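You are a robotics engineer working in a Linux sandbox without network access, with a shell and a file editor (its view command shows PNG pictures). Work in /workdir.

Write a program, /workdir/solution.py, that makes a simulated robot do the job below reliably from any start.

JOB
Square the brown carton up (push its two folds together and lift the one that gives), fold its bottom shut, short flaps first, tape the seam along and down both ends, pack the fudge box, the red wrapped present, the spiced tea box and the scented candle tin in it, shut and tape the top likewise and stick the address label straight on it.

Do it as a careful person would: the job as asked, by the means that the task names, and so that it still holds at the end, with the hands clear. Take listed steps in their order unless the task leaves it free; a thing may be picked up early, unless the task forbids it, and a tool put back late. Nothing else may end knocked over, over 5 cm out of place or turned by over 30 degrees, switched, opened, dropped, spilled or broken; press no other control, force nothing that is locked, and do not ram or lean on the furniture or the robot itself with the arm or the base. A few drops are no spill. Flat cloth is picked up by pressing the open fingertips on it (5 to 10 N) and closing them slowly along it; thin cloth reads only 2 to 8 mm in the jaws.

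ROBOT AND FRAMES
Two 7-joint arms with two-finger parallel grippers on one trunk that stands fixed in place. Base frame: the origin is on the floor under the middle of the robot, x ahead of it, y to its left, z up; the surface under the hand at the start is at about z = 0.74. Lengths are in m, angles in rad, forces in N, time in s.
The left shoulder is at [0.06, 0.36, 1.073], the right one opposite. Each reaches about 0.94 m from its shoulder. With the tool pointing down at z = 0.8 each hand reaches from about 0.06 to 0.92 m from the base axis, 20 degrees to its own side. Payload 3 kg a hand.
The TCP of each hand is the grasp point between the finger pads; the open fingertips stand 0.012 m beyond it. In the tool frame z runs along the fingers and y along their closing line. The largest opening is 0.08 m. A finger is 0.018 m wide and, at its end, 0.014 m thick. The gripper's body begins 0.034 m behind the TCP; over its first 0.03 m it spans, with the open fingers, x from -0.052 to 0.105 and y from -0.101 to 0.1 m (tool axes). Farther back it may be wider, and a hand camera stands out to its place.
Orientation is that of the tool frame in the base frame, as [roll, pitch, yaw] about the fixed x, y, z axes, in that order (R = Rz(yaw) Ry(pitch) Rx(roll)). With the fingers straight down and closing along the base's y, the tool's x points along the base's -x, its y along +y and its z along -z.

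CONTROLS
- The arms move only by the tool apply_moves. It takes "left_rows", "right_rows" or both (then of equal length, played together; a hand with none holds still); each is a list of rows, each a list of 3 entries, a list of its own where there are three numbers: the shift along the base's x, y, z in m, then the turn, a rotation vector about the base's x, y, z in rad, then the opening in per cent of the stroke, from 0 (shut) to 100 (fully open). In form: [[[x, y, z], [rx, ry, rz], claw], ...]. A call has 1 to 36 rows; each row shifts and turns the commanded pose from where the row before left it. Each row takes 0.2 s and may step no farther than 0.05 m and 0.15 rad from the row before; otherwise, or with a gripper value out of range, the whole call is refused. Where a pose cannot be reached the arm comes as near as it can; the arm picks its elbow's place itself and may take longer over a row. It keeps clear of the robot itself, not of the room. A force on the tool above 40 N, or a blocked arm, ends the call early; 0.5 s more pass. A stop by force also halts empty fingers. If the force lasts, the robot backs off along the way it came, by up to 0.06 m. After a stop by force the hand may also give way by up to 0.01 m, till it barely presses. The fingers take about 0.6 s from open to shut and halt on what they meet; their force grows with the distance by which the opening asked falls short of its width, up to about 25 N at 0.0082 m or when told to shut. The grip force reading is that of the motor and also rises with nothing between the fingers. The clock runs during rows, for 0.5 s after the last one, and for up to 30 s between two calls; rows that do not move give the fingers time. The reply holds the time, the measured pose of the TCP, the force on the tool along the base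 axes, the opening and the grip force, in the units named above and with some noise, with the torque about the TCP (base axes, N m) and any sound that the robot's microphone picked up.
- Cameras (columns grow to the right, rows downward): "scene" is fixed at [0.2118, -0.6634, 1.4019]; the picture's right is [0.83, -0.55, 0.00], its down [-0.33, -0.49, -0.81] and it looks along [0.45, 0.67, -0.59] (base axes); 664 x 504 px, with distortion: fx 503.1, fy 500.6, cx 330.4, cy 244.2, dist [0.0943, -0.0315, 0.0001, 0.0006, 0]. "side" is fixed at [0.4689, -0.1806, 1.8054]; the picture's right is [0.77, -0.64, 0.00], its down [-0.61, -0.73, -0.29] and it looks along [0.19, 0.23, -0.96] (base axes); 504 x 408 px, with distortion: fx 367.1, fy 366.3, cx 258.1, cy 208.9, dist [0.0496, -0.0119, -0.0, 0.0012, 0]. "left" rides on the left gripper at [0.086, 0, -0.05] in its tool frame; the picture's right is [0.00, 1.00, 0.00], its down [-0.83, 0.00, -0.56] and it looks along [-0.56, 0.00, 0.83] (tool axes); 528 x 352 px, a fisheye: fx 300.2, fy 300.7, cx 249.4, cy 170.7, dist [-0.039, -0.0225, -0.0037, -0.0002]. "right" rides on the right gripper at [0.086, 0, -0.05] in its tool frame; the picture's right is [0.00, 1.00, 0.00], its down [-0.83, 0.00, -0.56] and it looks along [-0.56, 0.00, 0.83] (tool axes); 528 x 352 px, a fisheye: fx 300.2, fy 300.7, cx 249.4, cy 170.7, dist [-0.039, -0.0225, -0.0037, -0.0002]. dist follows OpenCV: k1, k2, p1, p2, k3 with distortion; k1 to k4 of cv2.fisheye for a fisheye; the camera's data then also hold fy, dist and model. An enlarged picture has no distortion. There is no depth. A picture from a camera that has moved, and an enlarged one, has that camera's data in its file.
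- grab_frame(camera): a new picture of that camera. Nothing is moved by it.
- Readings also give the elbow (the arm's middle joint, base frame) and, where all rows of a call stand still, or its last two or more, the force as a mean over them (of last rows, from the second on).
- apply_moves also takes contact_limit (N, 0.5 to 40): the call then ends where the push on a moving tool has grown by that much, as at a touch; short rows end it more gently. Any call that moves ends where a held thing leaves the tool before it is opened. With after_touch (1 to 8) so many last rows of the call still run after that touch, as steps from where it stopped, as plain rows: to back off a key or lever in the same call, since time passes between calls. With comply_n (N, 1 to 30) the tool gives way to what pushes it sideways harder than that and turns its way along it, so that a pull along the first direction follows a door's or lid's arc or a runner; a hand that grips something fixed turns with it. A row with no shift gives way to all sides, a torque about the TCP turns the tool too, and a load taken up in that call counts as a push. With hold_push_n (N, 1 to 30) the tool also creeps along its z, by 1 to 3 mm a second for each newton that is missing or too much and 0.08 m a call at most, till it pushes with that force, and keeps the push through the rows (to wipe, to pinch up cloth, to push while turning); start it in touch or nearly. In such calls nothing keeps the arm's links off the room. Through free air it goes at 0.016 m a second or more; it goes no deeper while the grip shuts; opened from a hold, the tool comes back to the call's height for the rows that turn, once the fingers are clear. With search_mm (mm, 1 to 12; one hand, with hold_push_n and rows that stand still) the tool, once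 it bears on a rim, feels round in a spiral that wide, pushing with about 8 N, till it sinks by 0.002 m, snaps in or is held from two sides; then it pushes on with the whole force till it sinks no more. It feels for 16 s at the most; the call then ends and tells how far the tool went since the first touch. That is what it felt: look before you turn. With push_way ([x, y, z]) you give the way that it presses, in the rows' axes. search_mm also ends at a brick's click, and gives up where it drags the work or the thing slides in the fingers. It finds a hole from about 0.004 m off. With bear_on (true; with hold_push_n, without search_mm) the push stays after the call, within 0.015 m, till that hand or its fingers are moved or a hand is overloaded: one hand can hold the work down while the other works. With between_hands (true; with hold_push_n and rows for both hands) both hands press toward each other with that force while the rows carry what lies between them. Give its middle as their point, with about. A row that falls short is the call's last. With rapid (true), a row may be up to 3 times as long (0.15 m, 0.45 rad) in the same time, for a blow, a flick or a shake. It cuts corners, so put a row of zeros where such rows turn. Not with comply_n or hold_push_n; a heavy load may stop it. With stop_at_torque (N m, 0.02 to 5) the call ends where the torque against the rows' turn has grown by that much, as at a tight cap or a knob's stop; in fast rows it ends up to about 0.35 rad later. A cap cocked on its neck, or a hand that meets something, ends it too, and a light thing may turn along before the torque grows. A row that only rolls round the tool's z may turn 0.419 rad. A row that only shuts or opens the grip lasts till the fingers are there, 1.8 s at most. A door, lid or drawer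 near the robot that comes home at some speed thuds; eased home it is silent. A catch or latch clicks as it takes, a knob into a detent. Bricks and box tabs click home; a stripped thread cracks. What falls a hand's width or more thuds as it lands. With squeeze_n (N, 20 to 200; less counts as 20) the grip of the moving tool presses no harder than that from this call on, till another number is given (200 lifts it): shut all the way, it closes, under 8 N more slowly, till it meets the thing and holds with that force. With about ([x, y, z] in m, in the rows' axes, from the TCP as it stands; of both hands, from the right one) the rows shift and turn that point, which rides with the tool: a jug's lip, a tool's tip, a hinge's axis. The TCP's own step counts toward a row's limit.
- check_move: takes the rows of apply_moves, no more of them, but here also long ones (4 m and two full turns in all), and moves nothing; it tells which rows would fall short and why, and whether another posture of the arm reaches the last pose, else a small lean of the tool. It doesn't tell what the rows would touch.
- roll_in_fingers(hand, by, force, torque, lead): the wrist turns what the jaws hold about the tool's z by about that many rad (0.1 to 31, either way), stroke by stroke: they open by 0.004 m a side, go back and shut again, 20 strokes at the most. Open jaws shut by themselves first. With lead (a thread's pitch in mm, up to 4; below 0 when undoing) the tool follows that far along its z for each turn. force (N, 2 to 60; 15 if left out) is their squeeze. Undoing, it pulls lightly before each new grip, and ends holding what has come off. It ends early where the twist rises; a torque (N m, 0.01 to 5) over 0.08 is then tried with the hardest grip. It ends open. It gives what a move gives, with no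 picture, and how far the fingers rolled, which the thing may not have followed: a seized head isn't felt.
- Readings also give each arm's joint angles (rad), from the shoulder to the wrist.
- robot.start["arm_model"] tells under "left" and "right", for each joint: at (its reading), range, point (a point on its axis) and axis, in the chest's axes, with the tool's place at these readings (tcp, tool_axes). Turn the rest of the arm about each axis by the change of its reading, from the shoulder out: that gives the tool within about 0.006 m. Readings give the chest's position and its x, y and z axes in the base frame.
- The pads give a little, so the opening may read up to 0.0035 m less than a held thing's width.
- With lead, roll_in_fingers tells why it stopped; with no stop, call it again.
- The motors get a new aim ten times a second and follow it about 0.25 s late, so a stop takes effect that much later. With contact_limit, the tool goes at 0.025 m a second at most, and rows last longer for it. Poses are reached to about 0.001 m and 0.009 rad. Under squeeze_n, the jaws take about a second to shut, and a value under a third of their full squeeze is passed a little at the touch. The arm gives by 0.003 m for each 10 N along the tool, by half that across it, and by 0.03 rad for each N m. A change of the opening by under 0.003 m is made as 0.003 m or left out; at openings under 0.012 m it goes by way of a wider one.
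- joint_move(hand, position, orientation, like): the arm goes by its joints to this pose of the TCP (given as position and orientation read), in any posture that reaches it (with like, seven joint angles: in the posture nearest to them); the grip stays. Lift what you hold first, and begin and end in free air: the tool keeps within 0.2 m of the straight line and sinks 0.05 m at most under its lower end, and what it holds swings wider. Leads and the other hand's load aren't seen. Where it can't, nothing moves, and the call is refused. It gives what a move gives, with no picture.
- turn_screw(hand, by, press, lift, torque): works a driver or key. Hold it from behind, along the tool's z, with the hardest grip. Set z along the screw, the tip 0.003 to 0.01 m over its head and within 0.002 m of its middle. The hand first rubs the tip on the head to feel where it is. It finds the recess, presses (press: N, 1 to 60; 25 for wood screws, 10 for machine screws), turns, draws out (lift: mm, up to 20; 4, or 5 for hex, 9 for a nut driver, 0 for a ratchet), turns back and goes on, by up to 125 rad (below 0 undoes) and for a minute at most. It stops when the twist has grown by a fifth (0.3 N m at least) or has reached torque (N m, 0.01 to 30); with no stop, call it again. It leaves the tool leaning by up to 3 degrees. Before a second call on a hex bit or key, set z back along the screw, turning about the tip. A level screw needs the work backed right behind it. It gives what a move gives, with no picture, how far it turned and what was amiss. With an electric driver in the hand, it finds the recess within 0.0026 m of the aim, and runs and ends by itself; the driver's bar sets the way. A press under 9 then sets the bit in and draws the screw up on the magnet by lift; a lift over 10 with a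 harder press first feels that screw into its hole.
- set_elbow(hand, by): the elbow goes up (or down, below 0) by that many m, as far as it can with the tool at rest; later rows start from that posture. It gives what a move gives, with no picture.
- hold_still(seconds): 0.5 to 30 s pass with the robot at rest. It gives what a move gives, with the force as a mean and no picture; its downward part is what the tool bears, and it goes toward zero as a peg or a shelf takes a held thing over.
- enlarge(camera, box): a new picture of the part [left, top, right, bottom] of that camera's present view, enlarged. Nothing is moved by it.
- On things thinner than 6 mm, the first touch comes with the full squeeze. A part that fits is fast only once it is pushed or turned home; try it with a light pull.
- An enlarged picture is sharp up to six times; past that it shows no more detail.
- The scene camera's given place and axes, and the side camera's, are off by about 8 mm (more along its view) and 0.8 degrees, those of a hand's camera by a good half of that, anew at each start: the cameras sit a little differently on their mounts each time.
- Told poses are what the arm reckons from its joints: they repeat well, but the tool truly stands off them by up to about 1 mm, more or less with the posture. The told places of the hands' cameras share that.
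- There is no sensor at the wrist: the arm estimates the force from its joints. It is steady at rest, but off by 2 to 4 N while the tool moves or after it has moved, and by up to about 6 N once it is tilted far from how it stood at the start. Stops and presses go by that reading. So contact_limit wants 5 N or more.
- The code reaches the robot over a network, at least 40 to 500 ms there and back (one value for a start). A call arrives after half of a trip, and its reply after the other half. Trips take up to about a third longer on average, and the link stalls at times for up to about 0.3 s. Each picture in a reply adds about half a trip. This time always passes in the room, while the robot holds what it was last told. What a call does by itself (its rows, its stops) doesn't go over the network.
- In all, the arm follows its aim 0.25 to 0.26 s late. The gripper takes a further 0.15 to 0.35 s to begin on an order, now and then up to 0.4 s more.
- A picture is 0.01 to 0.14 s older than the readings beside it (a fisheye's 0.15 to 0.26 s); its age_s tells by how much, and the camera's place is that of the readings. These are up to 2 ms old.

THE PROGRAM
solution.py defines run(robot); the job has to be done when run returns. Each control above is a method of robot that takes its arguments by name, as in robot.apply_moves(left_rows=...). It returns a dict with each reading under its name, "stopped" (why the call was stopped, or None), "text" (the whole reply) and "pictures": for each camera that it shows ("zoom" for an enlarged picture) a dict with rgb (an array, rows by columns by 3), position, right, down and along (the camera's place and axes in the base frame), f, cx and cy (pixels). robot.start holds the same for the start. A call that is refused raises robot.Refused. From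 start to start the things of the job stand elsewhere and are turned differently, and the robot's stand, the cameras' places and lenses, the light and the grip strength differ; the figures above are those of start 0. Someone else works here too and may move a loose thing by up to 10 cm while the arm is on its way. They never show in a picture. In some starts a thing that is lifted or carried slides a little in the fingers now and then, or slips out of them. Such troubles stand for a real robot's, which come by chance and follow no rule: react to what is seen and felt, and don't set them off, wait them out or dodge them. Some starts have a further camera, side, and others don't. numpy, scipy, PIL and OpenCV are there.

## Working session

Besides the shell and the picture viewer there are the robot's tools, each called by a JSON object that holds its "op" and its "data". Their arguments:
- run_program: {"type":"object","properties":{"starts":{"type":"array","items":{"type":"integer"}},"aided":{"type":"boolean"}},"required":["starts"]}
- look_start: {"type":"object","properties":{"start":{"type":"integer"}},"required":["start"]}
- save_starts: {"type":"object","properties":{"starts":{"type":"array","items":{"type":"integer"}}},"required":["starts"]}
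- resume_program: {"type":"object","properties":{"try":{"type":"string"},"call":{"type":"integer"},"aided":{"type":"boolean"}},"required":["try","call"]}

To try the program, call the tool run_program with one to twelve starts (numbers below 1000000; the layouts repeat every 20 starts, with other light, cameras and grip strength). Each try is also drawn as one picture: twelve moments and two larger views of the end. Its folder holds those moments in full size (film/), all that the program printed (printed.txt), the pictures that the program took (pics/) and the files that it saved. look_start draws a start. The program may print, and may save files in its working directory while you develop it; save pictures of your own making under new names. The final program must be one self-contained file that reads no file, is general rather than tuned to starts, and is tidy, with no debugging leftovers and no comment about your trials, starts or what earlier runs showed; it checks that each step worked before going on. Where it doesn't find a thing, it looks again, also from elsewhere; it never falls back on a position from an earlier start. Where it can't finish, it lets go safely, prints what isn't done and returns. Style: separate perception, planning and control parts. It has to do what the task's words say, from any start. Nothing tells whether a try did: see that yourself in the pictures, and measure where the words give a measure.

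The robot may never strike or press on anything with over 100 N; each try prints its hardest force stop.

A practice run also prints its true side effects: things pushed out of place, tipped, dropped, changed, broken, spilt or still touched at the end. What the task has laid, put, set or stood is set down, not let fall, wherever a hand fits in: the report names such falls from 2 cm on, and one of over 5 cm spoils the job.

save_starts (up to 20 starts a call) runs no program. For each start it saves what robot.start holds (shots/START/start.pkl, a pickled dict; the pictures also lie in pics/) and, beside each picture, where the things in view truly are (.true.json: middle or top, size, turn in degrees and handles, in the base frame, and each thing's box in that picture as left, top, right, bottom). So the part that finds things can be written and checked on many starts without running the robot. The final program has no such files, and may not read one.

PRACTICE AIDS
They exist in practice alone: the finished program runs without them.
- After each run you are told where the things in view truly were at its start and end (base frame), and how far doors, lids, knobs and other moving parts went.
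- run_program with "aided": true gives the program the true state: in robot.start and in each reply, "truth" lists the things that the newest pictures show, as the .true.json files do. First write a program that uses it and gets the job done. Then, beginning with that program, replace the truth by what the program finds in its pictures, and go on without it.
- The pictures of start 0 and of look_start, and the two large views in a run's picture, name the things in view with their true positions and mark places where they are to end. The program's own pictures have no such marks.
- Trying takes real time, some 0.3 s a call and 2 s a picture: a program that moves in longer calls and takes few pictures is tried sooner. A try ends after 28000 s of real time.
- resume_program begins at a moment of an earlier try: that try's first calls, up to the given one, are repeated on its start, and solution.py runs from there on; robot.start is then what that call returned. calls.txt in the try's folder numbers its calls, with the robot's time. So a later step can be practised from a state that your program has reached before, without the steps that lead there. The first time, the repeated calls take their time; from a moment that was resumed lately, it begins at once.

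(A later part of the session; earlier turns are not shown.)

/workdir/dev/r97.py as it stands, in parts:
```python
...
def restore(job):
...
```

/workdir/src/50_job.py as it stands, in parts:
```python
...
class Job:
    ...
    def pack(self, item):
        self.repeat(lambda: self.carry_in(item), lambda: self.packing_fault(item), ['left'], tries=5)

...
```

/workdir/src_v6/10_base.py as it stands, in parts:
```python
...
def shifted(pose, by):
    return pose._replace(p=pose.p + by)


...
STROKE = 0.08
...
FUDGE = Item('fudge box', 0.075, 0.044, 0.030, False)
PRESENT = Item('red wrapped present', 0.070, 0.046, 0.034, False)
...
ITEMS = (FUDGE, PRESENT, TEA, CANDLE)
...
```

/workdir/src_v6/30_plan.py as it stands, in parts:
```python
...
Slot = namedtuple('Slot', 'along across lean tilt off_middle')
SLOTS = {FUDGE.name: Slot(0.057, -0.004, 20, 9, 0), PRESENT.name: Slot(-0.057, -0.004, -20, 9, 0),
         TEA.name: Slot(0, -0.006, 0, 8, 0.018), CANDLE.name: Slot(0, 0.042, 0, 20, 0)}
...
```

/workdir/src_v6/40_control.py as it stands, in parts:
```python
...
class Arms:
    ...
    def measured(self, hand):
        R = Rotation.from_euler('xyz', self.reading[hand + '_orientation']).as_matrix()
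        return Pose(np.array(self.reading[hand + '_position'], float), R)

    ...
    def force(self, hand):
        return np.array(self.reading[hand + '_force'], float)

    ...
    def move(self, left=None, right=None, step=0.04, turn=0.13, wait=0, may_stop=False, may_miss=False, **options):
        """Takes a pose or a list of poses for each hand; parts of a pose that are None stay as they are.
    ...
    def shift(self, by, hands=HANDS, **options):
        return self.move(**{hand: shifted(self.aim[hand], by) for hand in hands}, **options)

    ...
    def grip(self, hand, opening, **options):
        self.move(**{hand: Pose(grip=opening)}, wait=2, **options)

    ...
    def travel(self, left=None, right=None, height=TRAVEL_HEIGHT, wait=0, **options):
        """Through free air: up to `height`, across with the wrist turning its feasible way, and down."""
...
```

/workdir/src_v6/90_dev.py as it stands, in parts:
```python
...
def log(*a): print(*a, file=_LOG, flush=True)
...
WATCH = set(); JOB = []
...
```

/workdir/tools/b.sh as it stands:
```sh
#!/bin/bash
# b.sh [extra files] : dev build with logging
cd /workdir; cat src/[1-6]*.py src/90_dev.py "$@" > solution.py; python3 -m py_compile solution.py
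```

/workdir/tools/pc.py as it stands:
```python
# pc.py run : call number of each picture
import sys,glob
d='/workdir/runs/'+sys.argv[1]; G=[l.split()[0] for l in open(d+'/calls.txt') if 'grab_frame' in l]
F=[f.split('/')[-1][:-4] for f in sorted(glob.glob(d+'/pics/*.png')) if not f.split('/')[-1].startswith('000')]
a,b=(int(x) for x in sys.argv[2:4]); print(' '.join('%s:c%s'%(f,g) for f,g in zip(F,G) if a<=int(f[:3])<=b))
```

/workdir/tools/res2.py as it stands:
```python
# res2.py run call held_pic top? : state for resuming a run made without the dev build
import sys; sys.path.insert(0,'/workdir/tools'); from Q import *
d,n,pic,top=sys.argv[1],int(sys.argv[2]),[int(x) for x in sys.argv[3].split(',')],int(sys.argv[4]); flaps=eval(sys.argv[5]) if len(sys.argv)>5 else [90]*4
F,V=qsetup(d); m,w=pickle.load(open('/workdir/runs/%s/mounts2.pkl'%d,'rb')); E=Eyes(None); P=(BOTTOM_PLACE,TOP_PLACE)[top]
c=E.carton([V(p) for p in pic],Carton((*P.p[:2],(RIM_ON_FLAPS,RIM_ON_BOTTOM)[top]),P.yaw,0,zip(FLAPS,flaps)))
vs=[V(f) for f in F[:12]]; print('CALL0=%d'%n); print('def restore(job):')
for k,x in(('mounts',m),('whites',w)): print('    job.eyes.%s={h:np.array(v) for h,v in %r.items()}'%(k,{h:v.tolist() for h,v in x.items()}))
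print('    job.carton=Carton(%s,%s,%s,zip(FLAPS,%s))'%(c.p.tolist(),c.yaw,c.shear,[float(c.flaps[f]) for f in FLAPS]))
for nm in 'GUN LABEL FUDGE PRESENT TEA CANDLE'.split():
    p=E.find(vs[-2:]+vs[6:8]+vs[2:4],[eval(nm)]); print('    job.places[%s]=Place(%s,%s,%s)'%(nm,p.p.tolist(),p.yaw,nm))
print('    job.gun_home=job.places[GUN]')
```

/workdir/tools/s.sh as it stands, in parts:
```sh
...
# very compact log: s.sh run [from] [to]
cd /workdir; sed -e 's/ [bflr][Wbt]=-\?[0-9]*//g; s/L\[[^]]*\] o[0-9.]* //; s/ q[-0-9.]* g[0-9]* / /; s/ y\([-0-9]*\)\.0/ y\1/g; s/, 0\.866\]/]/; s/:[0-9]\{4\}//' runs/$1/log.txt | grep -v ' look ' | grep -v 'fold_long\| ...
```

View /tmp/t111.png

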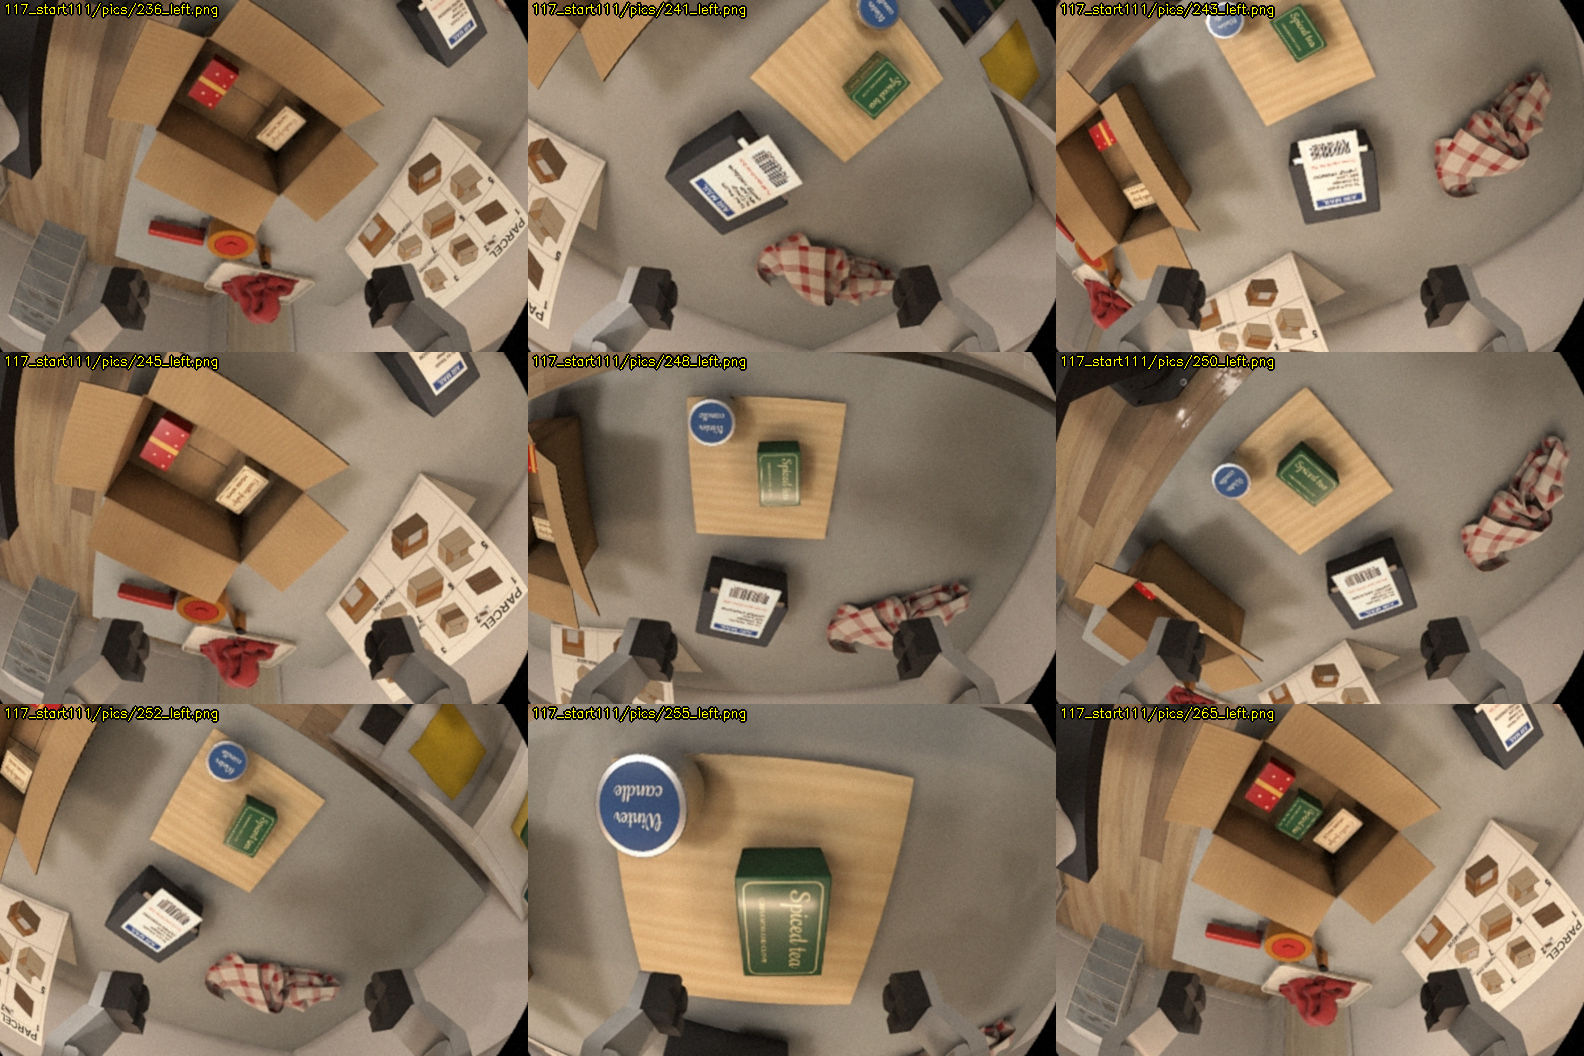

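```bash
cd /workdir && P=runs/117_start111/pics; python3 tools/mont.py /tmp/t111b.png 3 1.0 $P/218_left.png $P/222_left.png $P/225_left.png $P/227_left.png $P/229_left.png $P/231_left.png; sed -n '/^class Eyes/,$p' src/22_eyes.py
```

```text
class Eyes:
    """Takes pictures with the hand cameras and turns them into places."""

    def __init__(self, arms):
        self.arms = arms
        self.mounts, self.whites = dict.fromkeys(HANDS, np.zeros(6)), dict.fromkeys(HANDS, np.zeros(3))

    def view(self, hand, picture=None):
        return View(hand, picture or self.arms.picture(hand), self.mounts[hand], self.whites[hand])

    def calibrate(self, views):
        """Learns each camera's mount and white from these views and returns them corrected."""
        self.mounts = find_mounts(views)
        for hand in HANDS:
            self.whites[hand] = table_white([self.view(hand, view.picture) for view in views if view.hand == hand])
        return [self.view(view.hand, view.picture) for view in views]

    @staticmethod
    def find(views, lies, near=None, reach=0.14, swing=180, level=None, ruled_out=(), **demands):
        """The place of a thing that lies in one of these ways, or None; without `near` the whole table is searched."""
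        middle, yaw, reach = (near.p, near.yaw * (swing < 90), reach) if near else (TABLE_MIDDLE, 0, TABLE_REACH)
        sightings = {}
        for lie in lies:
            target = target_of(lie)
            sighting = locate(views, target.model, (*middle[:2], level or target.level, yaw),
                              (0.01, 0.01, target.depth, min(5, target.swing)), reach, min(swing, target.swing), ruled_out)
            if convincing(sighting, **demands):
                sightings[lie] = sighting
        if not sightings:
            return None
        lie = max(sightings, key=lambda lie: merit(sightings[lie]))
        x, y, z, yaw = sightings[lie].pose
        if isinstance(lie, Item):
            return Place((x, y, np.clip(z, TABLE + lie.height, MAT_TOP + lie.height)), yaw, lie)
        return Place((x, y, TABLE if lie == FLAT else level or target_of(lie).level), yaw, lie)

    def confirm(self, view, near):
        """The place of a thing that has stayed put, or None. Clear edges are proof enough, as glare can hide its colour."""
        place, target = self.find([view], [near.lie], near, reach=0.008, swing=6, least=0.55), target_of(near.lie)
        if place:
            return place
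        pose, spread = np.array([*near.p[:2], target.level, near.yaw]), np.array([0.002, 0.002, target.depth, min(1, target.swing)])
        return near if refine([view], target.model, pose, spread).edges > 0.75 else None

    @staticmethod
    def carton(views, near):
        """The standing carton or None; `near` is how it is expected to be."""
        height = near.p[2] - TABLE
        flapped = Model(lambda *joints: carton_shape(height, *joints), is_card)
        taped = Model(lambda *joints: taped_shape(height, *joints), is_card)
        guess = (*near.p, near.yaw, near.shear, *(near.flaps[name] for name in FLAPS))
        spread = (0.01, 0.01, 0.002, 5, 5, *[3 if near.is_shut() else 10] * 4)
        for reach, swing in ((0.03, 15), (0.13, 90)):
            best = locate(views, flapped, guess, spread, reach, swing)
            best = rescan(views, flapped, best, spread, (7, 8, 5, 6), range(-90, 91, 4))
            if near.is_shut():
                box = locate(views, taped, (*guess[:5], 0), (*spread[:5], 0.004), reach, swing)
                best = max(best, box._replace(pose=np.array([*box.pose[:5], *[SHUT] * 4])), key=merit)
            if convincing(best):
                return Carton((*best.pose[:2], near.p[2]), *best.pose[3:5], zip(FLAPS, best.pose[5:]))
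        return None

    @staticmethod
    def bare_parts(views, carton):
        """Where the tape, which is more orange than the card beside it, is missing."""
        def taped_share(line, views):
            taped = np.zeros(len(line), bool)
            for view in views:
                pixels = view.project(np.array(line) + np.outer([0, -0.048, 0.048], carton.v)[:, None])
                orange = view.sample(view.colour, pixels)[..., :2].sum(-1)
                taped |= view.shows(pixels).all(0) & (orange[0] - orange[1:].mean(0) > 0.14)
            return taped.mean()

        parts = {'seam': taped_share([carton.at(along, 0, BOARD / 2) for along in np.linspace(-0.1, 0.1, 15)], views)}
        for name, end in (('near end', -1), ('far end', 1)):
            line = [carton.at(end * (HALF_LONG + BOARD / 2), 0, -down) for down in np.linspace(0.01, 0.034, 5)]
            parts[name] = taped_share(line, [view for view in views if end * carton.local(view.p)[0] > HALF_LONG + 0.05])
        return [name for name, share in parts.items() if share < 0.75]

    @staticmethod
    def gun_is_seated(view):
        """The end of the gun's handle, red or in deep shade, covers the lens unless the gun has slid out along the jaws."""
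        red, yellow, light = view.colour[10:110, 200:310].T
        return np.mean(is_red(red, yellow, light) | (light < -1.5)) > 0.5

    @staticmethod
    def is_inside(views, item, carton):
        """Whether a patch of the item's colour shows within the carton's walls."""
        step = 0.004
        along, across = np.meshgrid(np.arange(-0.104, 0.105, step), np.arange(-0.068, 0.069, step))
        points = carton.p * [1, 1, 0] + np.outer(along, carton.u) + np.outer(across, carton.v) + (TABLE + 0.04) * Z
        shape = placed(carton_shape(carton.p[2] - TABLE, carton.shear, *(carton.flaps[name] for name in FLAPS)),
                       np.array([*carton.p, carton.yaw]))
        for view in views:
            pixels = view.project(points)
            coloured = ITEM_COLOURS[item.name](*view.sample(view.colour, pixels).T)
            if np.sum(coloured & view.shows(pixels) & ~hidden(view, shape, points)) * step ** 2 > 0.0006:
                return True
        return False
```

View /tmp/t111b.png

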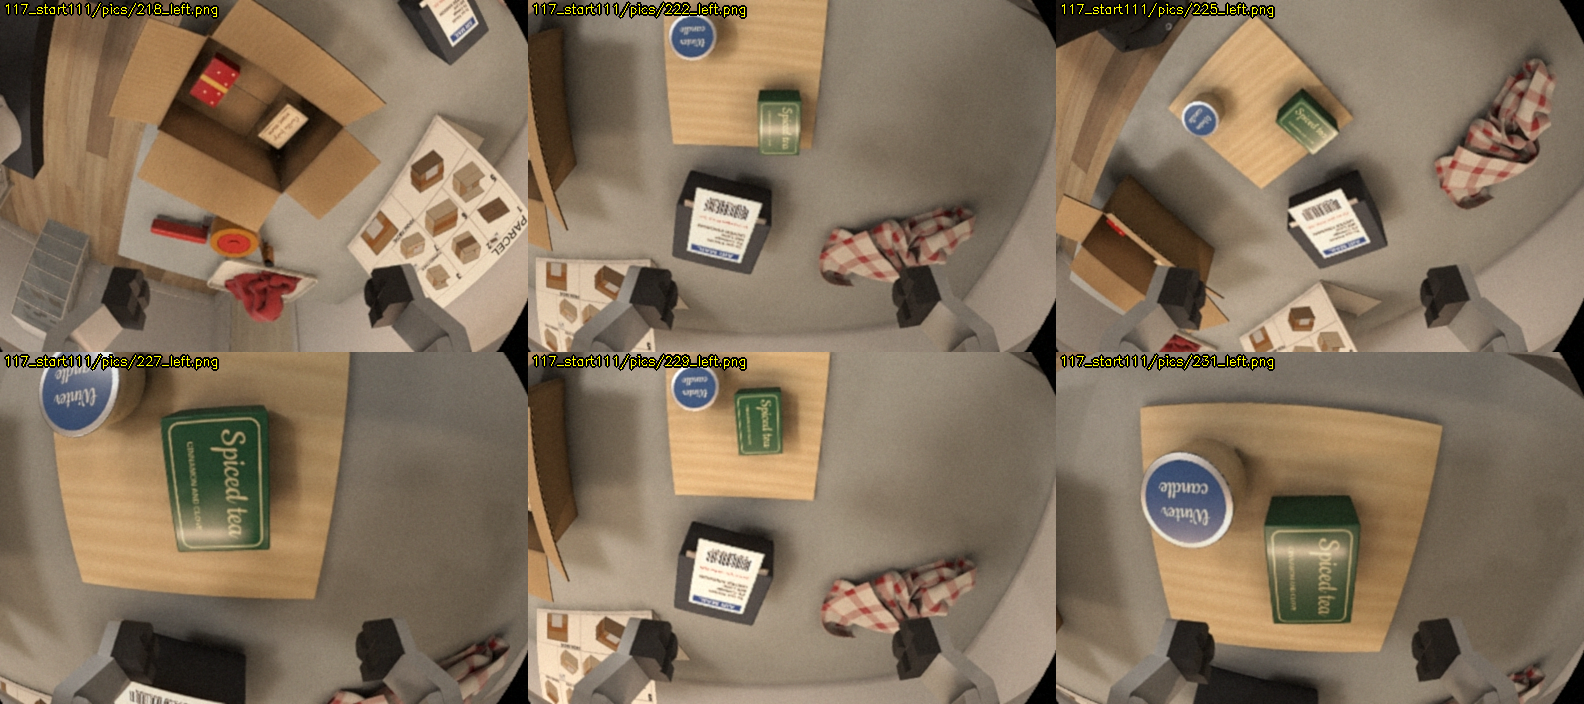

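```bash
cd /workdir && python3 tools/res2.py 117_start111 195 218_left,219_right 1 "[-63]*4" 2>&1 | tail -15; cat tools/Q.py | head -30; ls dev | tail -20; grep -h "set_down" runs/1[01]*/log.txt 2>/dev/null | grep '!!' | cut -c1-220 | head
```

```text
Traceback (most recent call last):
  File "/workdir/tools/res2.py", line 3, in <module>
    d,n,pic,top=sys.argv[1],int(sys.argv[2]),[int(x) for x in sys.argv[3].split(',')],int(sys.argv[4]); flaps=eval(sys.argv[5]) if len(sys.argv)>5 else [90]*4
                                              ~~~^^^
ValueError: invalid literal for int() with base 10: '218_left'
# offline views of a run made without the dev build
import sys; sys.path.insert(0,'/workdir/tools'); from P import *
def qsetup(d):
    F=sorted(glob.glob('/workdir/runs/%s/pics/*.png'%d)); F=[f for f in F if not f.split('/')[-1].startswith('000') and f.endswith(('left.png','right.png'))]
    hand=lambda f:f[:-4].split('_')[-1]
    f='/workdir/runs/%s/mounts2.pkl'%d
    if not os.path.exists(f):
        m=find_mounts([View(hand(x),picture(x)) for x in F[:12]])
        w={h:table_white([View(h,picture(x),m[h]) for x in F[:12] if hand(x)==h]) for h in HANDS}; pickle.dump((m,w),open(f,'wb'))
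    m,w=pickle.load(open(f,'rb'))
    def V(x):
        if isinstance(x,int): x=[y for y in F if int(y.split('/')[-1].split('_')[0])==x][0]
        return View(hand(x),picture(x),m[hand(x)],w[hand(x)])
    return F,V
e5.py
e6.py
e7.py
e8.py
e9.py
inj.py
lib0.py
r.py
r73.py
r80.py
r91.py
r97.py
slide.py
t1.py
t2.py
t3.py
t4.py
t5.py
t6.py
t7.py
```

```bash
cd /workdir && python3 tools/pc.py 117_start110 160 222; python3 tools/pc.py 117_start111 160 203; cat dev/r97.py | cut -c1-200; grep -h "set_down" runs/0[89]*/log.txt runs/1*/log.txt 2>/dev/null | cut -c1-220 | sed -n 1,12p
```

```text
169_left:c139 170_right:c140 175_left:c145 176_right:c146 181_left:c150 182_right:c151 185_left:c154 188_left:c156 199_left:c166 200_right:c167 204_left:c171 206_left:c173 217_left:c183 218_right:c184 221_left:c187
171_left:c140 172_right:c141 177_left:c145 178_right:c146 182_left:c150 183_right:c151 187_left:c154 189_left:c156 200_left:c166 201_right:c167
CALL0=103
def restore(job):
    job.eyes.mounts={h:np.array(v) for h,v in {'left': [0.0046456120056001795, -0.0006365390906109204, 0.0010995699496726386, 0.005840960245159907, 0.005680254439619935, 0.0037208308077188827], 'right
    job.eyes.whites={h:np.array(v) for h,v in {'left': [5.287619590759277, 5.192638874053955, 5.069602012634277], 'right': [5.102194786071777, 5.0372467041015625, 4.935277938842773]}.items()}
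    job.carton=Carton([0.6132168291292389, -0.084021907378956, 0.9164999999999999],-10.860266627443922,-2.4987115295820175,zip(FLAPS,[88.66580525932756, 88.83056043280301, 39.010278119138114, 38.16519
    job.places[GUN]=Place([0.6522412034097469, -0.41218378515509047, 0.769],4.536829116822083,GUN)
    job.places[LABEL]=Place([0.7539492724025748, 0.20660294398579263, 0.815],4.469184969669577,LABEL)
    job.places[FUDGE]=Place([0.6270700494304633, 0.19999170508348513, 0.7737211850408127],-1.6316857713807995,FUDGE)
    job.places[PRESENT]=Place([0.5277497352976454, 0.29472945142036544, 0.7780109280969959],0.30061409082172563,PRESENT)
    job.places[TEA]=Place([0.6283793376600225, 0.29226330798256217, 0.7818183358334538],2.9657974336135466,TEA)
    job.places[CANDLE]=Place([0.5285608072104614, 0.19970888092122954, 0.782074789214747],0.0,CANDLE)
    job.gun_home=job.places[GUN]
LIMIT=140
def main(job,steps):
    restore(job); job.places[GUN]=None; WATCH.add('red tape gun'); job.repeat(job.tape_shut, job.tape_fault, tries=2); print('taped')
163 t433 set_down:1551 L[-2, -2, -2] o41.0 R[0, 1, -1] o80.0 q-0.11 g0 | C[0.593, -0.015, 0.792] y-9.0 t90 bW=93 bb=90 bt=-63 fb=90 ft=-62 lW=87 rW=87 rb=90 rt=-66 fudge[0.648, -0.103, 0.908] y-98.0 t20
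164 t435 set_down:1552 L[-2, -1, -1] o41.0 R[0, 1, 0] o80.0 q-0.09 g0 | C[0.593, -0.015, 0.792] y-9.0 t90 bW=93 bb=90 bt=-63 fb=90 ft=-62 lb=90 rW=87 rb=90 rt=-66 fudge[0.648, -0.103, 0.848] y-98.0 t20
165 t438 set_down:1553 L[-1, -1, -2] o41.0 R[1, 0, 0] o80.0 q-0.01 g0 | C[0.593, -0.015, 0.792] y-9.0 t90 bW=93 bb=90 bt=-63 fb=90 ft=-62 lb=90 rW=87 rb=90 rt=-66 fudge[0.648, -0.102, 0.778] y-98.0 t20
166 t440 set_down:1556 L[-1, -1, -1] o52.0 R[1, 0, 0] o80.0 q-0.01 g0 | C[0.593, -0.015, 0.792] y-9.0 t90 bW=93 bb=90 bt=-63 fb=90 ft=-62 lb=90 rW=87 rb=90 rt=-66 fudge[0.651, -0.102, 0.762] y-99.0 t0
167 t442 set_down:1557 L[-1, -2, 0] o52.0 R[1, 1, -1] o80.0 q-0.03 g0 | C[0.593, -0.015, 0.792] y-9.0 t90 bW=93 bb=90 bt=-63 fb=90 ft=-62 lW=87 rW=87 rb=90 rt=-66 fudge[0.651, -0.102, 0.762] y-99.0 t0
179 t468 set_down:1551 L[-2, -1, 0] o45.6 R[1, 0, -1] o80.0 q0.10 g0 | C[0.593, -0.015, 0.792] y-9.0 t90 bW=93 bb=90 bt=-63 fb=90 ft=-62 lW=87 lb=90 lt=-67 rW=87 red w[0.522, -0.085, 0.903] y-98.0 t20
180 t469 set_down:1552 L[1, -2, 1] o45.6 R[0, 2, -1] o80.0 q0.11 g0 | C[0.593, -0.015, 0.792] y-9.0 t90 bW=93 bb=90 bt=-63 fb=90 ft=-62 lW=87 lb=90 lt=-67 rb=90 red w[0.523, -0.085, 0.844] y-98.0 t20
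181 t473 set_down:1553 L[0, -2, 0] o45.6 R[1, 2, -1] o80.0 q0.11 g0 | C[0.593, -0.015, 0.792] y-9.0 t90 bW=93 bb=90 bt=-63 fb=90 ft=-62 lW=87 lb=90 lt=-67 rb=90 red w[0.523, -0.085, 0.774] y-98.0 t20
182 t475 set_down:1556 L[0, -1, 1] o53.6 R[1, 2, -1] o80.0 q0.14 g0 | C[0.593, -0.015, 0.792] y-9.0 t90 bW=93 bb=90 bt=-63 fb=90 ft=-62 lW=87 lb=90 lt=-67 rb=90 red w[0.52, -0.085, 0.764] y-100.0 t0
183 t477 set_down:1557 L[0, -2, 1] o53.6 R[1, 1, -1] o80.0 q0.12 g0 | C[0.593, -0.015, 0.792] y-9.0 t90 bW=93 bb=90 bt=-63 fb=90 ft=-62 lW=87 lb=90 lt=-67 rW=87 red w[0.52, -0.085, 0.764] y-100.0 t0
195 t503 set_down:1551 L[-1, -1, 2] o44.5 R[0, 0, -1] o80.0 q0.01 g0 | C[0.593, -0.015, 0.792] y-9.0 t90 bW=93 bb=90 bt=-63 fb=90 ft=-62 lW=87 lt=-67 rW=87 rt=-66 spice[0.582, -0.113, 0.899] y-98.0 t2
196 t504 set_down:1552 L[-1, -2, 1] o44.5 R[1, 0, -1] o80.0 q0.06 g0 | C[0.593, -0.015, 0.792] y-9.0 t90 bW=93 bb=90 bt=-63 fb=90 ft=-62 lW=87 lb=90 rW=87 rb=90 spice[0.582, -0.114, 0.839] y-99.0 t2
```

```bash
cd /workdir && python3 tools/res2.py 117_start110 151 181,182 1 "[-63]*4" > dev/r110.py && cat >> dev/r110.py <<'EOF'
LIMIT=140
def main(job,steps):
    restore(job); arms=job.arms
    def set_down(item, release):
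        arms.travel(left=shifted(release, 0.13 * Z), height=max(release.p[2] + 0.13, 0.92))
        arms.move(left=shifted(release, 0.07 * Z), step=0.02)
        arms.move(left=release, step=0.005, contact_limit=9, may_stop=True)
        for k in range(1,8):
            arms.move(left=shifted(release,-0.002*k*Z), wait=3, may_stop=True); log('DOWN',k*2,arms.measured('left').p,arms.force('left'))
            if np.linalg.norm(arms.force('left'))>8: break
        arms.grip('left', 100 * (item.width + 0.008) / STROKE)
        arms.shift(0.13 * Z, ['left'], step=0.02)
    job.set_down=set_down
    for item in ITEMS[:2]:
        WATCH.clear(); WATCH.add(item.name); job.pack(item)
EOF
tools/b.sh dev/r110.py
```

```text
(no output)
```

{"op": "resume_program", "data": {"try": "117_start110", "call": 151, "aided": true}}

```text
start 110: the program ran to its end; ended at 475 s after 42 calls; force stops 0; side effects: none; picture: runs/118_start110/film.png
truly, at the start (base frame, m): brown carton middle [0.649, -0.072, 0.742], turned -71.0 degrees; fudge box middle [0.621, 0.202, 0.761], turned -4.0 degrees; brown carton inside top [0.607, -0.087, 0.818], turned -71.0 degrees; red wrapped present middle [0.526, 0.299, 0.763], turned -2.0 degrees; spiced tea box middle [0.625, 0.294, 0.765], turned 1.0 degrees; scented candle tin middle [0.523, 0.205, 0.764], turned -92.0 degrees; address label middle [0.767, 0.231, 0.815], turned -88.0 degrees; brown carton back bottom flap middle [0.614, -0.243, 0.751], turned to 0.0 degrees (shut 90.0, open 0.0); brown carton right bottom flap middle [0.629, -0.275, 0.744], turned to -0.0 degrees (shut 90.0, open 0.0); brown carton back wall middle [0.698, -0.214, 0.751], turned to 178.0 degrees (shut 90.0, open 0.0); brown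 carton front bottom flap middle [0.565, -0.101, 0.742], turned to 0.0 degrees (shut 90.0, open 0.0); brown carton left bottom flap middle [0.557, -0.067, 0.748], turned to 0.0 degrees (shut 90.0, open 0.0); brown carton right wall middle [0.709, -0.247, 0.744], turned to 2.0 degrees (shut 90.0, open 0.0); brown carton left wall middle [0.638, -0.039, 0.748], turned to 2.0 degrees (shut 90.0, open 0.0); brown carton back top flap middle [0.782, -0.185, 0.751], turned to 0.0 degrees (shut 90.0, open 0.0); red tape gun middle [0.65, -0.413, 0.769], turned 6.0 degrees
truly, at the end (base frame, m): brown carton middle [0.599, -0.014, 0.792], turned -10.0 degrees; fudge box middle [0.653, -0.105, 0.762], turned -101.0 degrees; brown carton inside top [0.586, -0.089, 0.748], turned -10.0 degrees; red wrapped present middle [0.527, -0.082, 0.764], turned -99.0 degrees; spiced tea box middle [0.625, 0.294, 0.765], turned 1.0 degrees; scented candle tin middle [0.523, 0.205, 0.764], turned -92.0 degrees; address label middle [0.767, 0.231, 0.815], turned -88.0 degrees; brown carton back top flap middle [0.573, -0.2, 0.861], turned to -62.6 degrees (shut 90.0, open 0.0); brown carton front top flap middle [0.605, 0.019, 0.862], turned to -61.0 degrees (shut 90.0, open 0.0); brown carton left top flap middle [0.444, -0.066, 0.855], turned to -65.6 degrees (shut 90.0, open 0.0); brown carton back wall middle [0.579, -0.166, 0.792], turned to 92.6 degrees (shut 90.0, open 0.0); brown carton right top flap middle [0.734, -0.114, 0.854], turned to -66.7 degrees (shut 90.0, open 0.0); brown carton left wall middle [0.479, -0.071, 0.792], turned to 87.4 degrees (shut 90.0, open 0.0); brown carton right wall middle [0.699, -0.11, 0.792], turned to 87.4 degrees (shut 90.0, open 0.0);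 brown carton left bottom flap middle [0.517, -0.076, 0.746], turned to 89.9 degrees (shut 90.0, open 0.0); brown carton back bottom flap middle [0.586, -0.129, 0.742], turned to 90.2 degrees (shut 90.0, open 0.0)
truly, parts that move: brown carton back bottom flap turns from 90 (shut) to 0 (open) degrees: 0 at the start, -62.7 to 90.3 on the way, 90.2 at the end; brown carton right bottom flap turns from 90 (shut) to 0 (open) degrees: -0 at the start, -0 to 121.2 on the way, 89.9 at the end; brown carton back wall turns from 90 (shut) to 0 (open) degrees: 178 at the start, 45 to 178 on the way, 92.6 at the end; brown carton front bottom flap turns from 90 (shut) to 0 (open) degrees: 0 at the start, -78.8 to 90.3 on the way, 90.2 at the end; brown carton left bottom flap turns from 90 (shut) to 0 (open) degrees: 0 at the start, 0 to 125.5 on the way, 89.9 at the end; brown carton right wall turns from 90 (shut) to 0 (open) degrees: 2 at the start, 2 to 135 on the way, 87.4 at the end; brown carton left wall turns from 90 (shut) to 0 (open) degrees: 2 at the start, 2 to 135 on the way, 87.4 at the end; brown carton back top flap turns from 90 (shut) to 0 (open) degrees: 0 at the start, -62.9 to 1.1 on the way, -62.6 at the end
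```

```bash
cd /workdir && grep -B1 "^DOWN" runs/118_start110/log.txt | sed -e 's/ [bflr][Wbt]=-\?[0-9]*//g' | cut -c1-200
```

```text
163 t417 carry_in:1701 L[1, 0, 1] o42.5 R[0, -2, 0] o80.1 q0.00 g0 | C[0.599, -0.014, 0.792] y-10.0 t90 fudge[0.649, -0.105, 0.781] y-100.0 t20
DOWN 2 [ 0.6452 -0.1048  0.7919] [0.7 0.2 0.7]
164 t418 carry_in:1701 L[3, 0, 3] o42.5 R[0, -2, 0] o80.1 q-0.01 g0 | C[0.599, -0.014, 0.792] y-10.0 t90 fudge[0.649, -0.105, 0.78] y-100.0 t20
DOWN 4 [ 0.6451 -0.1049  0.7905] [3.  0.2 3.2]
165 t420 carry_in:1701 L[3, 0, 5] o42.5 R[0, -2, 0] o80.1 q0.00 g0 | C[0.599, -0.014, 0.792] y-10.0 t90 fudge[0.649, -0.105, 0.779] y-100.0 t20
DOWN 6 [ 0.6452 -0.1047  0.7894] [3.1 0.5 5.1]
166 t422 carry_in:1701 L[3, 0, 7] o42.5 R[0, -2, 0] o80.1 q0.00 g0 | C[0.599, -0.014, 0.792] y-10.0 t90 fudge[0.649, -0.106, 0.778] y-100.0 t20
DOWN 8 [ 0.6449 -0.1055  0.7885] [3.1 0.2 7.1]
167 t423 carry_in:1701 L[1, 1, 9] o42.5 R[0, -2, 0] o80.1 q0.00 g0 | C[0.599, -0.014, 0.792] y-10.0 t90 fudge[0.649, -0.106, 0.778] y-100.0 t20
DOWN 10 [ 0.6453 -0.1056  0.788 ] [1.2 1.  9.1]
--
185 t461 carry_in:1701 L[1, 0, 1] o45.8 R[0, 0, 0] o80.1 q0.15 g0 | C[0.599, -0.014, 0.792] y-10.0 t90 red w[0.529, -0.083, 0.779] y-100.0 t20
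DOWN 2 [ 0.533  -0.0862  0.7909] [1.3 0.4 1.2]
186 t463 carry_in:1701 L[1, 0, 2] o45.8 R[0, 0, 0] o80.1 q0.15 g0 | C[0.599, -0.014, 0.792] y-10.0 t90 red w[0.53, -0.084, 0.778] y-100.0 t20
DOWN 4 [ 0.5336 -0.0859  0.7897] [1.  0.1 2. ]
187 t464 carry_in:1701 L[2, 1, 5] o45.8 R[0, 0, 0] o80.1 q0.15 g0 | C[0.599, -0.014, 0.792] y-10.0 t90 red w[0.53, -0.083, 0.777] y-100.0 t20
DOWN 6 [ 0.5339 -0.086   0.7891] [1.6 1.2 5.2]
188 t466 carry_in:1701 L[1, 1, 8] o45.8 R[0, 0, 0] o80.1 q0.15 g0 | C[0.599, -0.014, 0.792] y-10.0 t90 red w[0.53, -0.084, 0.777] y-100.0 t20
DOWN 8 [ 0.5339 -0.0865  0.7884] [1.4 0.7 8.5]
```

```bash
cd /workdir && cat >> dev/r110.py <<'EOF'
SLOTS[FUDGE.name]=Slot(0.057, -0.004, 20, 14, 0); SLOTS[PRESENT.name]=Slot(-0.057, -0.004, -24, 9, 0)
EOF
tools/b.sh dev/r110.py
```

```text
(no output)
```

{"op": "resume_program", "data": {"try": "117_start110", "call": 151, "aided": true}}

```text
start 110: the program ran to its end; ended at 471 s after 40 calls; force stops 0; side effects: none; picture: runs/119_start110/film.png
truly, at the start (base frame, m): brown carton middle [0.649, -0.072, 0.742], turned -71.0 degrees; fudge box middle [0.621, 0.202, 0.761], turned -4.0 degrees; brown carton inside top [0.607, -0.087, 0.818], turned -71.0 degrees; red wrapped present middle [0.526, 0.299, 0.763], turned -2.0 degrees; spiced tea box middle [0.625, 0.294, 0.765], turned 1.0 degrees; scented candle tin middle [0.523, 0.205, 0.764], turned -92.0 degrees; address label middle [0.767, 0.231, 0.815], turned -88.0 degrees; brown carton back bottom flap middle [0.614, -0.243, 0.751], turned to 0.0 degrees (shut 90.0, open 0.0); brown carton right bottom flap middle [0.629, -0.275, 0.744], turned to -0.0 degrees (shut 90.0, open 0.0); brown carton back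 wall middle [0.698, -0.214, 0.751], turned to 178.0 degrees (shut 90.0, open 0.0); brown carton front bottom flap middle [0.565, -0.101, 0.742], turned to 0.0 degrees (shut 90.0, open 0.0); brown carton left bottom flap middle [0.557, -0.067, 0.748], turned to 0.0 degrees (shut 90.0, open 0.0); brown carton right wall middle [0.709, -0.247, 0.744], turned to 2.0 degrees (shut 90.0, open 0.0); brown carton left wall middle [0.638, -0.039, 0.748], turned to 2.0 degrees (shut 90.0, open 0.0); brown carton back top flap middle [0.782, -0.185, 0.751], turned to 0.0 degrees (shut 90.0, open 0.0); red tape gun middle [0.65, -0.413, 0.769], turned 6.0 degrees
truly, at the end (base frame, m): brown carton middle [0.6, -0.014, 0.792], turned -10.0 degrees; fudge box middle [0.653, -0.107, 0.762], turned -99.0 degrees; brown carton inside top [0.586, -0.089, 0.748], turned -10.0 degrees; red wrapped present middle [0.525, -0.081, 0.764], turned -98.0 degrees; spiced tea box middle [0.625, 0.294, 0.765], turned 1.0 degrees; scented candle tin middle [0.523, 0.205, 0.764], turned -92.0 degrees; address label middle [0.767, 0.231, 0.815], turned -88.0 degrees; brown carton back top flap middle [0.573, -0.199, 0.861], turned to -62.6 degrees (shut 90.0, open 0.0); brown carton front top flap middle [0.606, 0.019, 0.862], turned to -61.0 degrees (shut 90.0, open 0.0); brown carton left top flap middle [0.445, -0.066, 0.855], turned to -65.5 degrees (shut 90.0, open 0.0); brown carton back wall middle [0.579, -0.166, 0.792], turned to 92.6 degrees (shut 90.0, open 0.0); brown carton right top flap middle [0.734, -0.114, 0.854], turned to -66.7 degrees (shut 90.0, open 0.0); brown carton left wall middle [0.479, -0.07, 0.792], turned to 87.4 degrees (shut 90.0, open 0.0); brown carton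 right wall middle [0.699, -0.11, 0.792], turned to 87.4 degrees (shut 90.0, open 0.0); brown carton left bottom flap middle [0.517, -0.075, 0.746], turned to 89.9 degrees (shut 90.0, open 0.0); brown carton back bottom flap middle [0.586, -0.129, 0.742], turned to 90.2 degrees (shut 90.0, open 0.0)
truly, parts that move: brown carton back bottom flap turns from 90 (shut) to 0 (open) degrees: 0 at the start, 0 to 90.2 on the way, 90.2 at the end; brown carton right bottom flap turns from 90 (shut) to 0 (open) degrees: -0 at the start, -0 to 89.9 on the way, 89.9 at the end; brown carton back wall turns from 90 (shut) to 0 (open) degrees: 178 at the start, 92.6 to 178 on the way, 92.6 at the end; brown carton front bottom flap turns from 90 (shut) to 0 (open) degrees: 0 at the start, 0 to 90.3 on the way, 90.2 at the end; brown carton left bottom flap turns from 90 (shut) to 0 (open) degrees: 0 at the start, 0 to 89.9 on the way, 89.9 at the end; brown carton right wall turns from 90 (shut) to 0 (open) degrees: 2 at the start, 2 to 87.4 on the way, 87.4 at the end; brown carton left wall turns from 90 (shut) to 0 (open) degrees: 2 at the start, 2 to 87.4 on the way, 87.4 at the end; brown carton back top flap turns from 90 (shut) to 0 (open) degrees: 0 at the start, -62.6 to 0 on the way, -62.6 at the end
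```

```bash
cd /workdir && grep -B1 "^DOWN" runs/119_start110/log.txt | sed -e 's/ [bflr][Wbt]=-\?[0-9]*//g' | cut -c1-200
```

```text
163 t416 carry_in:1701 L[2, 2, 1] o42.2 R[0, 0, -1] o80.1 q-0.03 g0 | C[0.599, -0.014, 0.792] y-10.0 t90 fudge[0.65, -0.105, 0.781] y-100.0 t20
DOWN 2 [ 0.6456 -0.1052  0.7918] [1.5 1.5 0.6]
164 t418 carry_in:1701 L[1, 1, 3] o42.2 R[-1, 0, -1] o80.1 q-0.05 g0 | C[0.599, -0.014, 0.792] y-10.0 t90 fudge[0.65, -0.105, 0.779] y-100.0 t20
DOWN 4 [ 0.6457 -0.1052  0.7899] [1.2 0.7 2.8]
165 t419 carry_in:1701 L[0, 2, 4] o42.2 R[-1, 0, -1] o80.1 q-0.05 g0 | C[0.599, -0.014, 0.792] y-10.0 t90 fudge[0.65, -0.105, 0.778] y-100.0 t20
DOWN 6 [ 0.6456 -0.1056  0.7887] [0.5 2.4 4.2]
166 t421 carry_in:1701 L[0, 2, 6] o42.2 R[-1, 0, -1] o80.1 q-0.05 g0 | C[0.599, -0.014, 0.793] y-10.0 t90 fudge[0.65, -0.106, 0.777] y-100.0 t20
DOWN 8 [ 0.6453 -0.1056  0.7875] [-0.1  2.2  6. ]
167 t422 carry_in:1701 L[0, 3, 8] o42.2 R[-1, 0, -1] o80.1 q-0.04 g0 | C[0.599, -0.014, 0.793] y-10.0 t90 fudge[0.65, -0.106, 0.776] y-100.0 t21
DOWN 10 [ 0.6457 -0.1059  0.7871] [0.  3.4 7.7]
--
185 t460 carry_in:1701 L[2, 1, 4] o45.8 R[1, 0, 0] o80.1 q0.12 g0 | C[0.6, -0.014, 0.792] y-10.0 t90 red w[0.528, -0.082, 0.78] y-100.0 t24
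DOWN 2 [ 0.5325 -0.0854  0.792 ] [1.5 1.4 4. ]
186 t462 carry_in:1701 L[-1, 1, 8] o45.8 R[1, 0, 0] o80.1 q0.11 g0 | C[0.6, -0.014, 0.792] y-10.0 t90 red w[0.529, -0.082, 0.78] y-100.0 t24
DOWN 4 [ 0.5333 -0.0859  0.7911] [-0.6  0.8  8.1]
```

```bash
cd /workdir && cat >> dev/r110.py <<'EOF'
SLOTS[FUDGE.name]=Slot(0.057, -0.004, 16, 12, 0); SLOTS[PRESENT.name]=Slot(-0.057, -0.004, -12, 12, 0)
EOF
tools/b.sh dev/r110.py
```

```text
(no output)
```

{"op": "resume_program", "data": {"try": "117_start110", "call": 151, "aided": true}}

```text
start 110: the program ran to its end; ended at 465 s after 37 calls; force stops 0; side effects: none; picture: runs/120_start110/film.png
truly, at the start (base frame, m): brown carton middle [0.649, -0.072, 0.742], turned -71.0 degrees; fudge box middle [0.621, 0.202, 0.761], turned -4.0 degrees; brown carton inside top [0.607, -0.087, 0.818], turned -71.0 degrees; red wrapped present middle [0.526, 0.299, 0.763], turned -2.0 degrees; spiced tea box middle [0.625, 0.294, 0.765], turned 1.0 degrees; scented candle tin middle [0.523, 0.205, 0.764], turned -92.0 degrees; address label middle [0.767, 0.231, 0.815], turned -88.0 degrees; brown carton back bottom flap middle [0.614, -0.243, 0.751], turned to 0.0 degrees (shut 90.0, open 0.0); brown carton right bottom flap middle [0.629, -0.275, 0.744], turned to -0.0 degrees (shut 90.0, open 0.0); brown carton back wall middle [0.698, -0.214, 0.751], turned to 178.0 degrees (shut 90.0, open 0.0); brown carton front bottom flap middle [0.565, -0.101, 0.742], turned to 0.0 degrees (shut 90.0, open 0.0); brown carton left bottom flap middle [0.557, -0.067, 0.748], turned to 0.0 degrees (shut 90.0, open 0.0); brown carton right wall middle [0.709, -0.247, 0.744], turned to 2.0 degrees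 (shut 90.0, open 0.0); brown carton left wall middle [0.638, -0.039, 0.748], turned to 2.0 degrees (shut 90.0, open 0.0); brown carton back top flap middle [0.782, -0.185, 0.751], turned to 0.0 degrees (shut 90.0, open 0.0); red tape gun middle [0.65, -0.413, 0.769], turned 6.0 degrees
truly, at the end (base frame, m): brown carton middle [0.599, -0.014, 0.792], turned -10.0 degrees; fudge box middle [0.653, -0.108, 0.762], turned -99.0 degrees; brown carton inside top [0.586, -0.09, 0.748], turned -10.0 degrees; red wrapped present middle [0.529, -0.085, 0.764], turned -102.0 degrees; spiced tea box middle [0.625, 0.294, 0.765], turned 1.0 degrees; scented candle tin middle [0.523, 0.205, 0.764], turned -92.0 degrees; address label middle [0.767, 0.231, 0.815], turned -88.0 degrees; brown carton back top flap middle [0.573, -0.2, 0.861], turned to -62.6 degrees (shut 90.0, open 0.0); brown carton front top flap middle [0.605, 0.019, 0.862], turned to -61.0 degrees (shut 90.0, open 0.0); brown carton left top flap middle [0.445, -0.067, 0.855], turned to -65.6 degrees (shut 90.0, open 0.0); brown carton back wall middle [0.579, -0.167, 0.792], turned to 92.6 degrees (shut 90.0, open 0.0); brown carton right top flap middle [0.734, -0.114, 0.854], turned to -66.7 degrees (shut 90.0, open 0.0); brown carton left wall middle [0.479, -0.071, 0.792], turned to 87.4 degrees (shut 90.0, open 0.0); brown carton right wall middle [0.699, -0.11, 0.792], turned to 87.4 degrees (shut 90.0, open 0.0); brown carton left bottom flap middle [0.517, -0.076, 0.746], turned to 89.9 degrees (shut 90.0, open 0.0); brown carton back bottom flap middle [0.586, -0.129, 0.742], turned to 90.2 degrees (shut 90.0, open 0.0)
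truly, parts that move: brown carton back bottom flap turns from 90 (shut) to 0 (open) degrees: 0 at the start, 0 to 90.2 on the way, 90.2 at the end; brown carton right bottom flap turns from 90 (shut) to 0 (open) degrees: -0 at the start, -0 to 89.9 on the way, 89.9 at the end; brown carton back wall turns from 90 (shut) to 0 (open) degrees: 178 at the start, 92.6 to 178 on the way, 92.6 at the end; brown carton front bottom flap turns from 90 (shut) to 0 (open) degrees: 0 at the start, 0 to 90.3 on the way, 90.2 at the end; brown carton left bottom flap turns from 90 (shut) to 0 (open) degrees: 0 at the start, 0 to 89.9 on the way, 89.9 at the end; brown carton right wall turns from 90 (shut) to 0 (open) degrees: 2 at the start, 2 to 87.4 on the way, 87.4 at the end; brown carton left wall turns from 90 (shut) to 0 (open) degrees: 2 at the start, 2 to 87.4 on the way, 87.4 at the end; brown carton back top flap turns from 90 (shut) to 0 (open) degrees: 0 at the start, -62.6 to 0 on the way, -62.6 at the end
```

```bash
cd /workdir && grep -B1 "^DOWN" runs/120_start110/log.txt | sed -e 's/ [bflr][Wbt]=-\?[0-9]*//g' | cut -c1-200
```

```text
163 t415 carry_in:1701 L[0, 1, 4] o42.2 R[0, -1, 0] o80.1 q0.11 g0 | C[0.599, -0.014, 0.792] y-10.0 t90 fudge[0.649, -0.106, 0.782] y-100.0 t16
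DOWN 2 [ 0.6457 -0.1058  0.7927] [-0.1  0.9  3.8]
164 t417 carry_in:1701 L[0, 2, 7] o42.2 R[0, -1, 0] o80.1 q0.11 g0 | C[0.599, -0.014, 0.793] y-10.0 t90 fudge[0.649, -0.106, 0.782] y-100.0 t17
DOWN 4 [ 0.6461 -0.1061  0.7922] [-0.5  1.9  6.9]
165 t418 carry_in:1701 L[2, 2, 8] o42.2 R[0, -1, 0] o80.1 q0.10 g0 | C[0.599, -0.014, 0.793] y-10.0 t90 fudge[0.65, -0.107, 0.781] y-100.0 t17
DOWN 6 [ 0.6464 -0.1064  0.7919] [1.6 2.1 8.3]
--
182 t454 carry_in:1701 L[-1, 1, 11] o45.8 R[1, 0, 1] o80.1 q0.16 g0 | C[0.599, -0.014, 0.792] y-10.0 t90 red w[0.531, -0.084, 0.783] y-101.0 t13
DOWN 2 [ 0.5331 -0.0867  0.7961] [-1.4  0.9 11.3]
```

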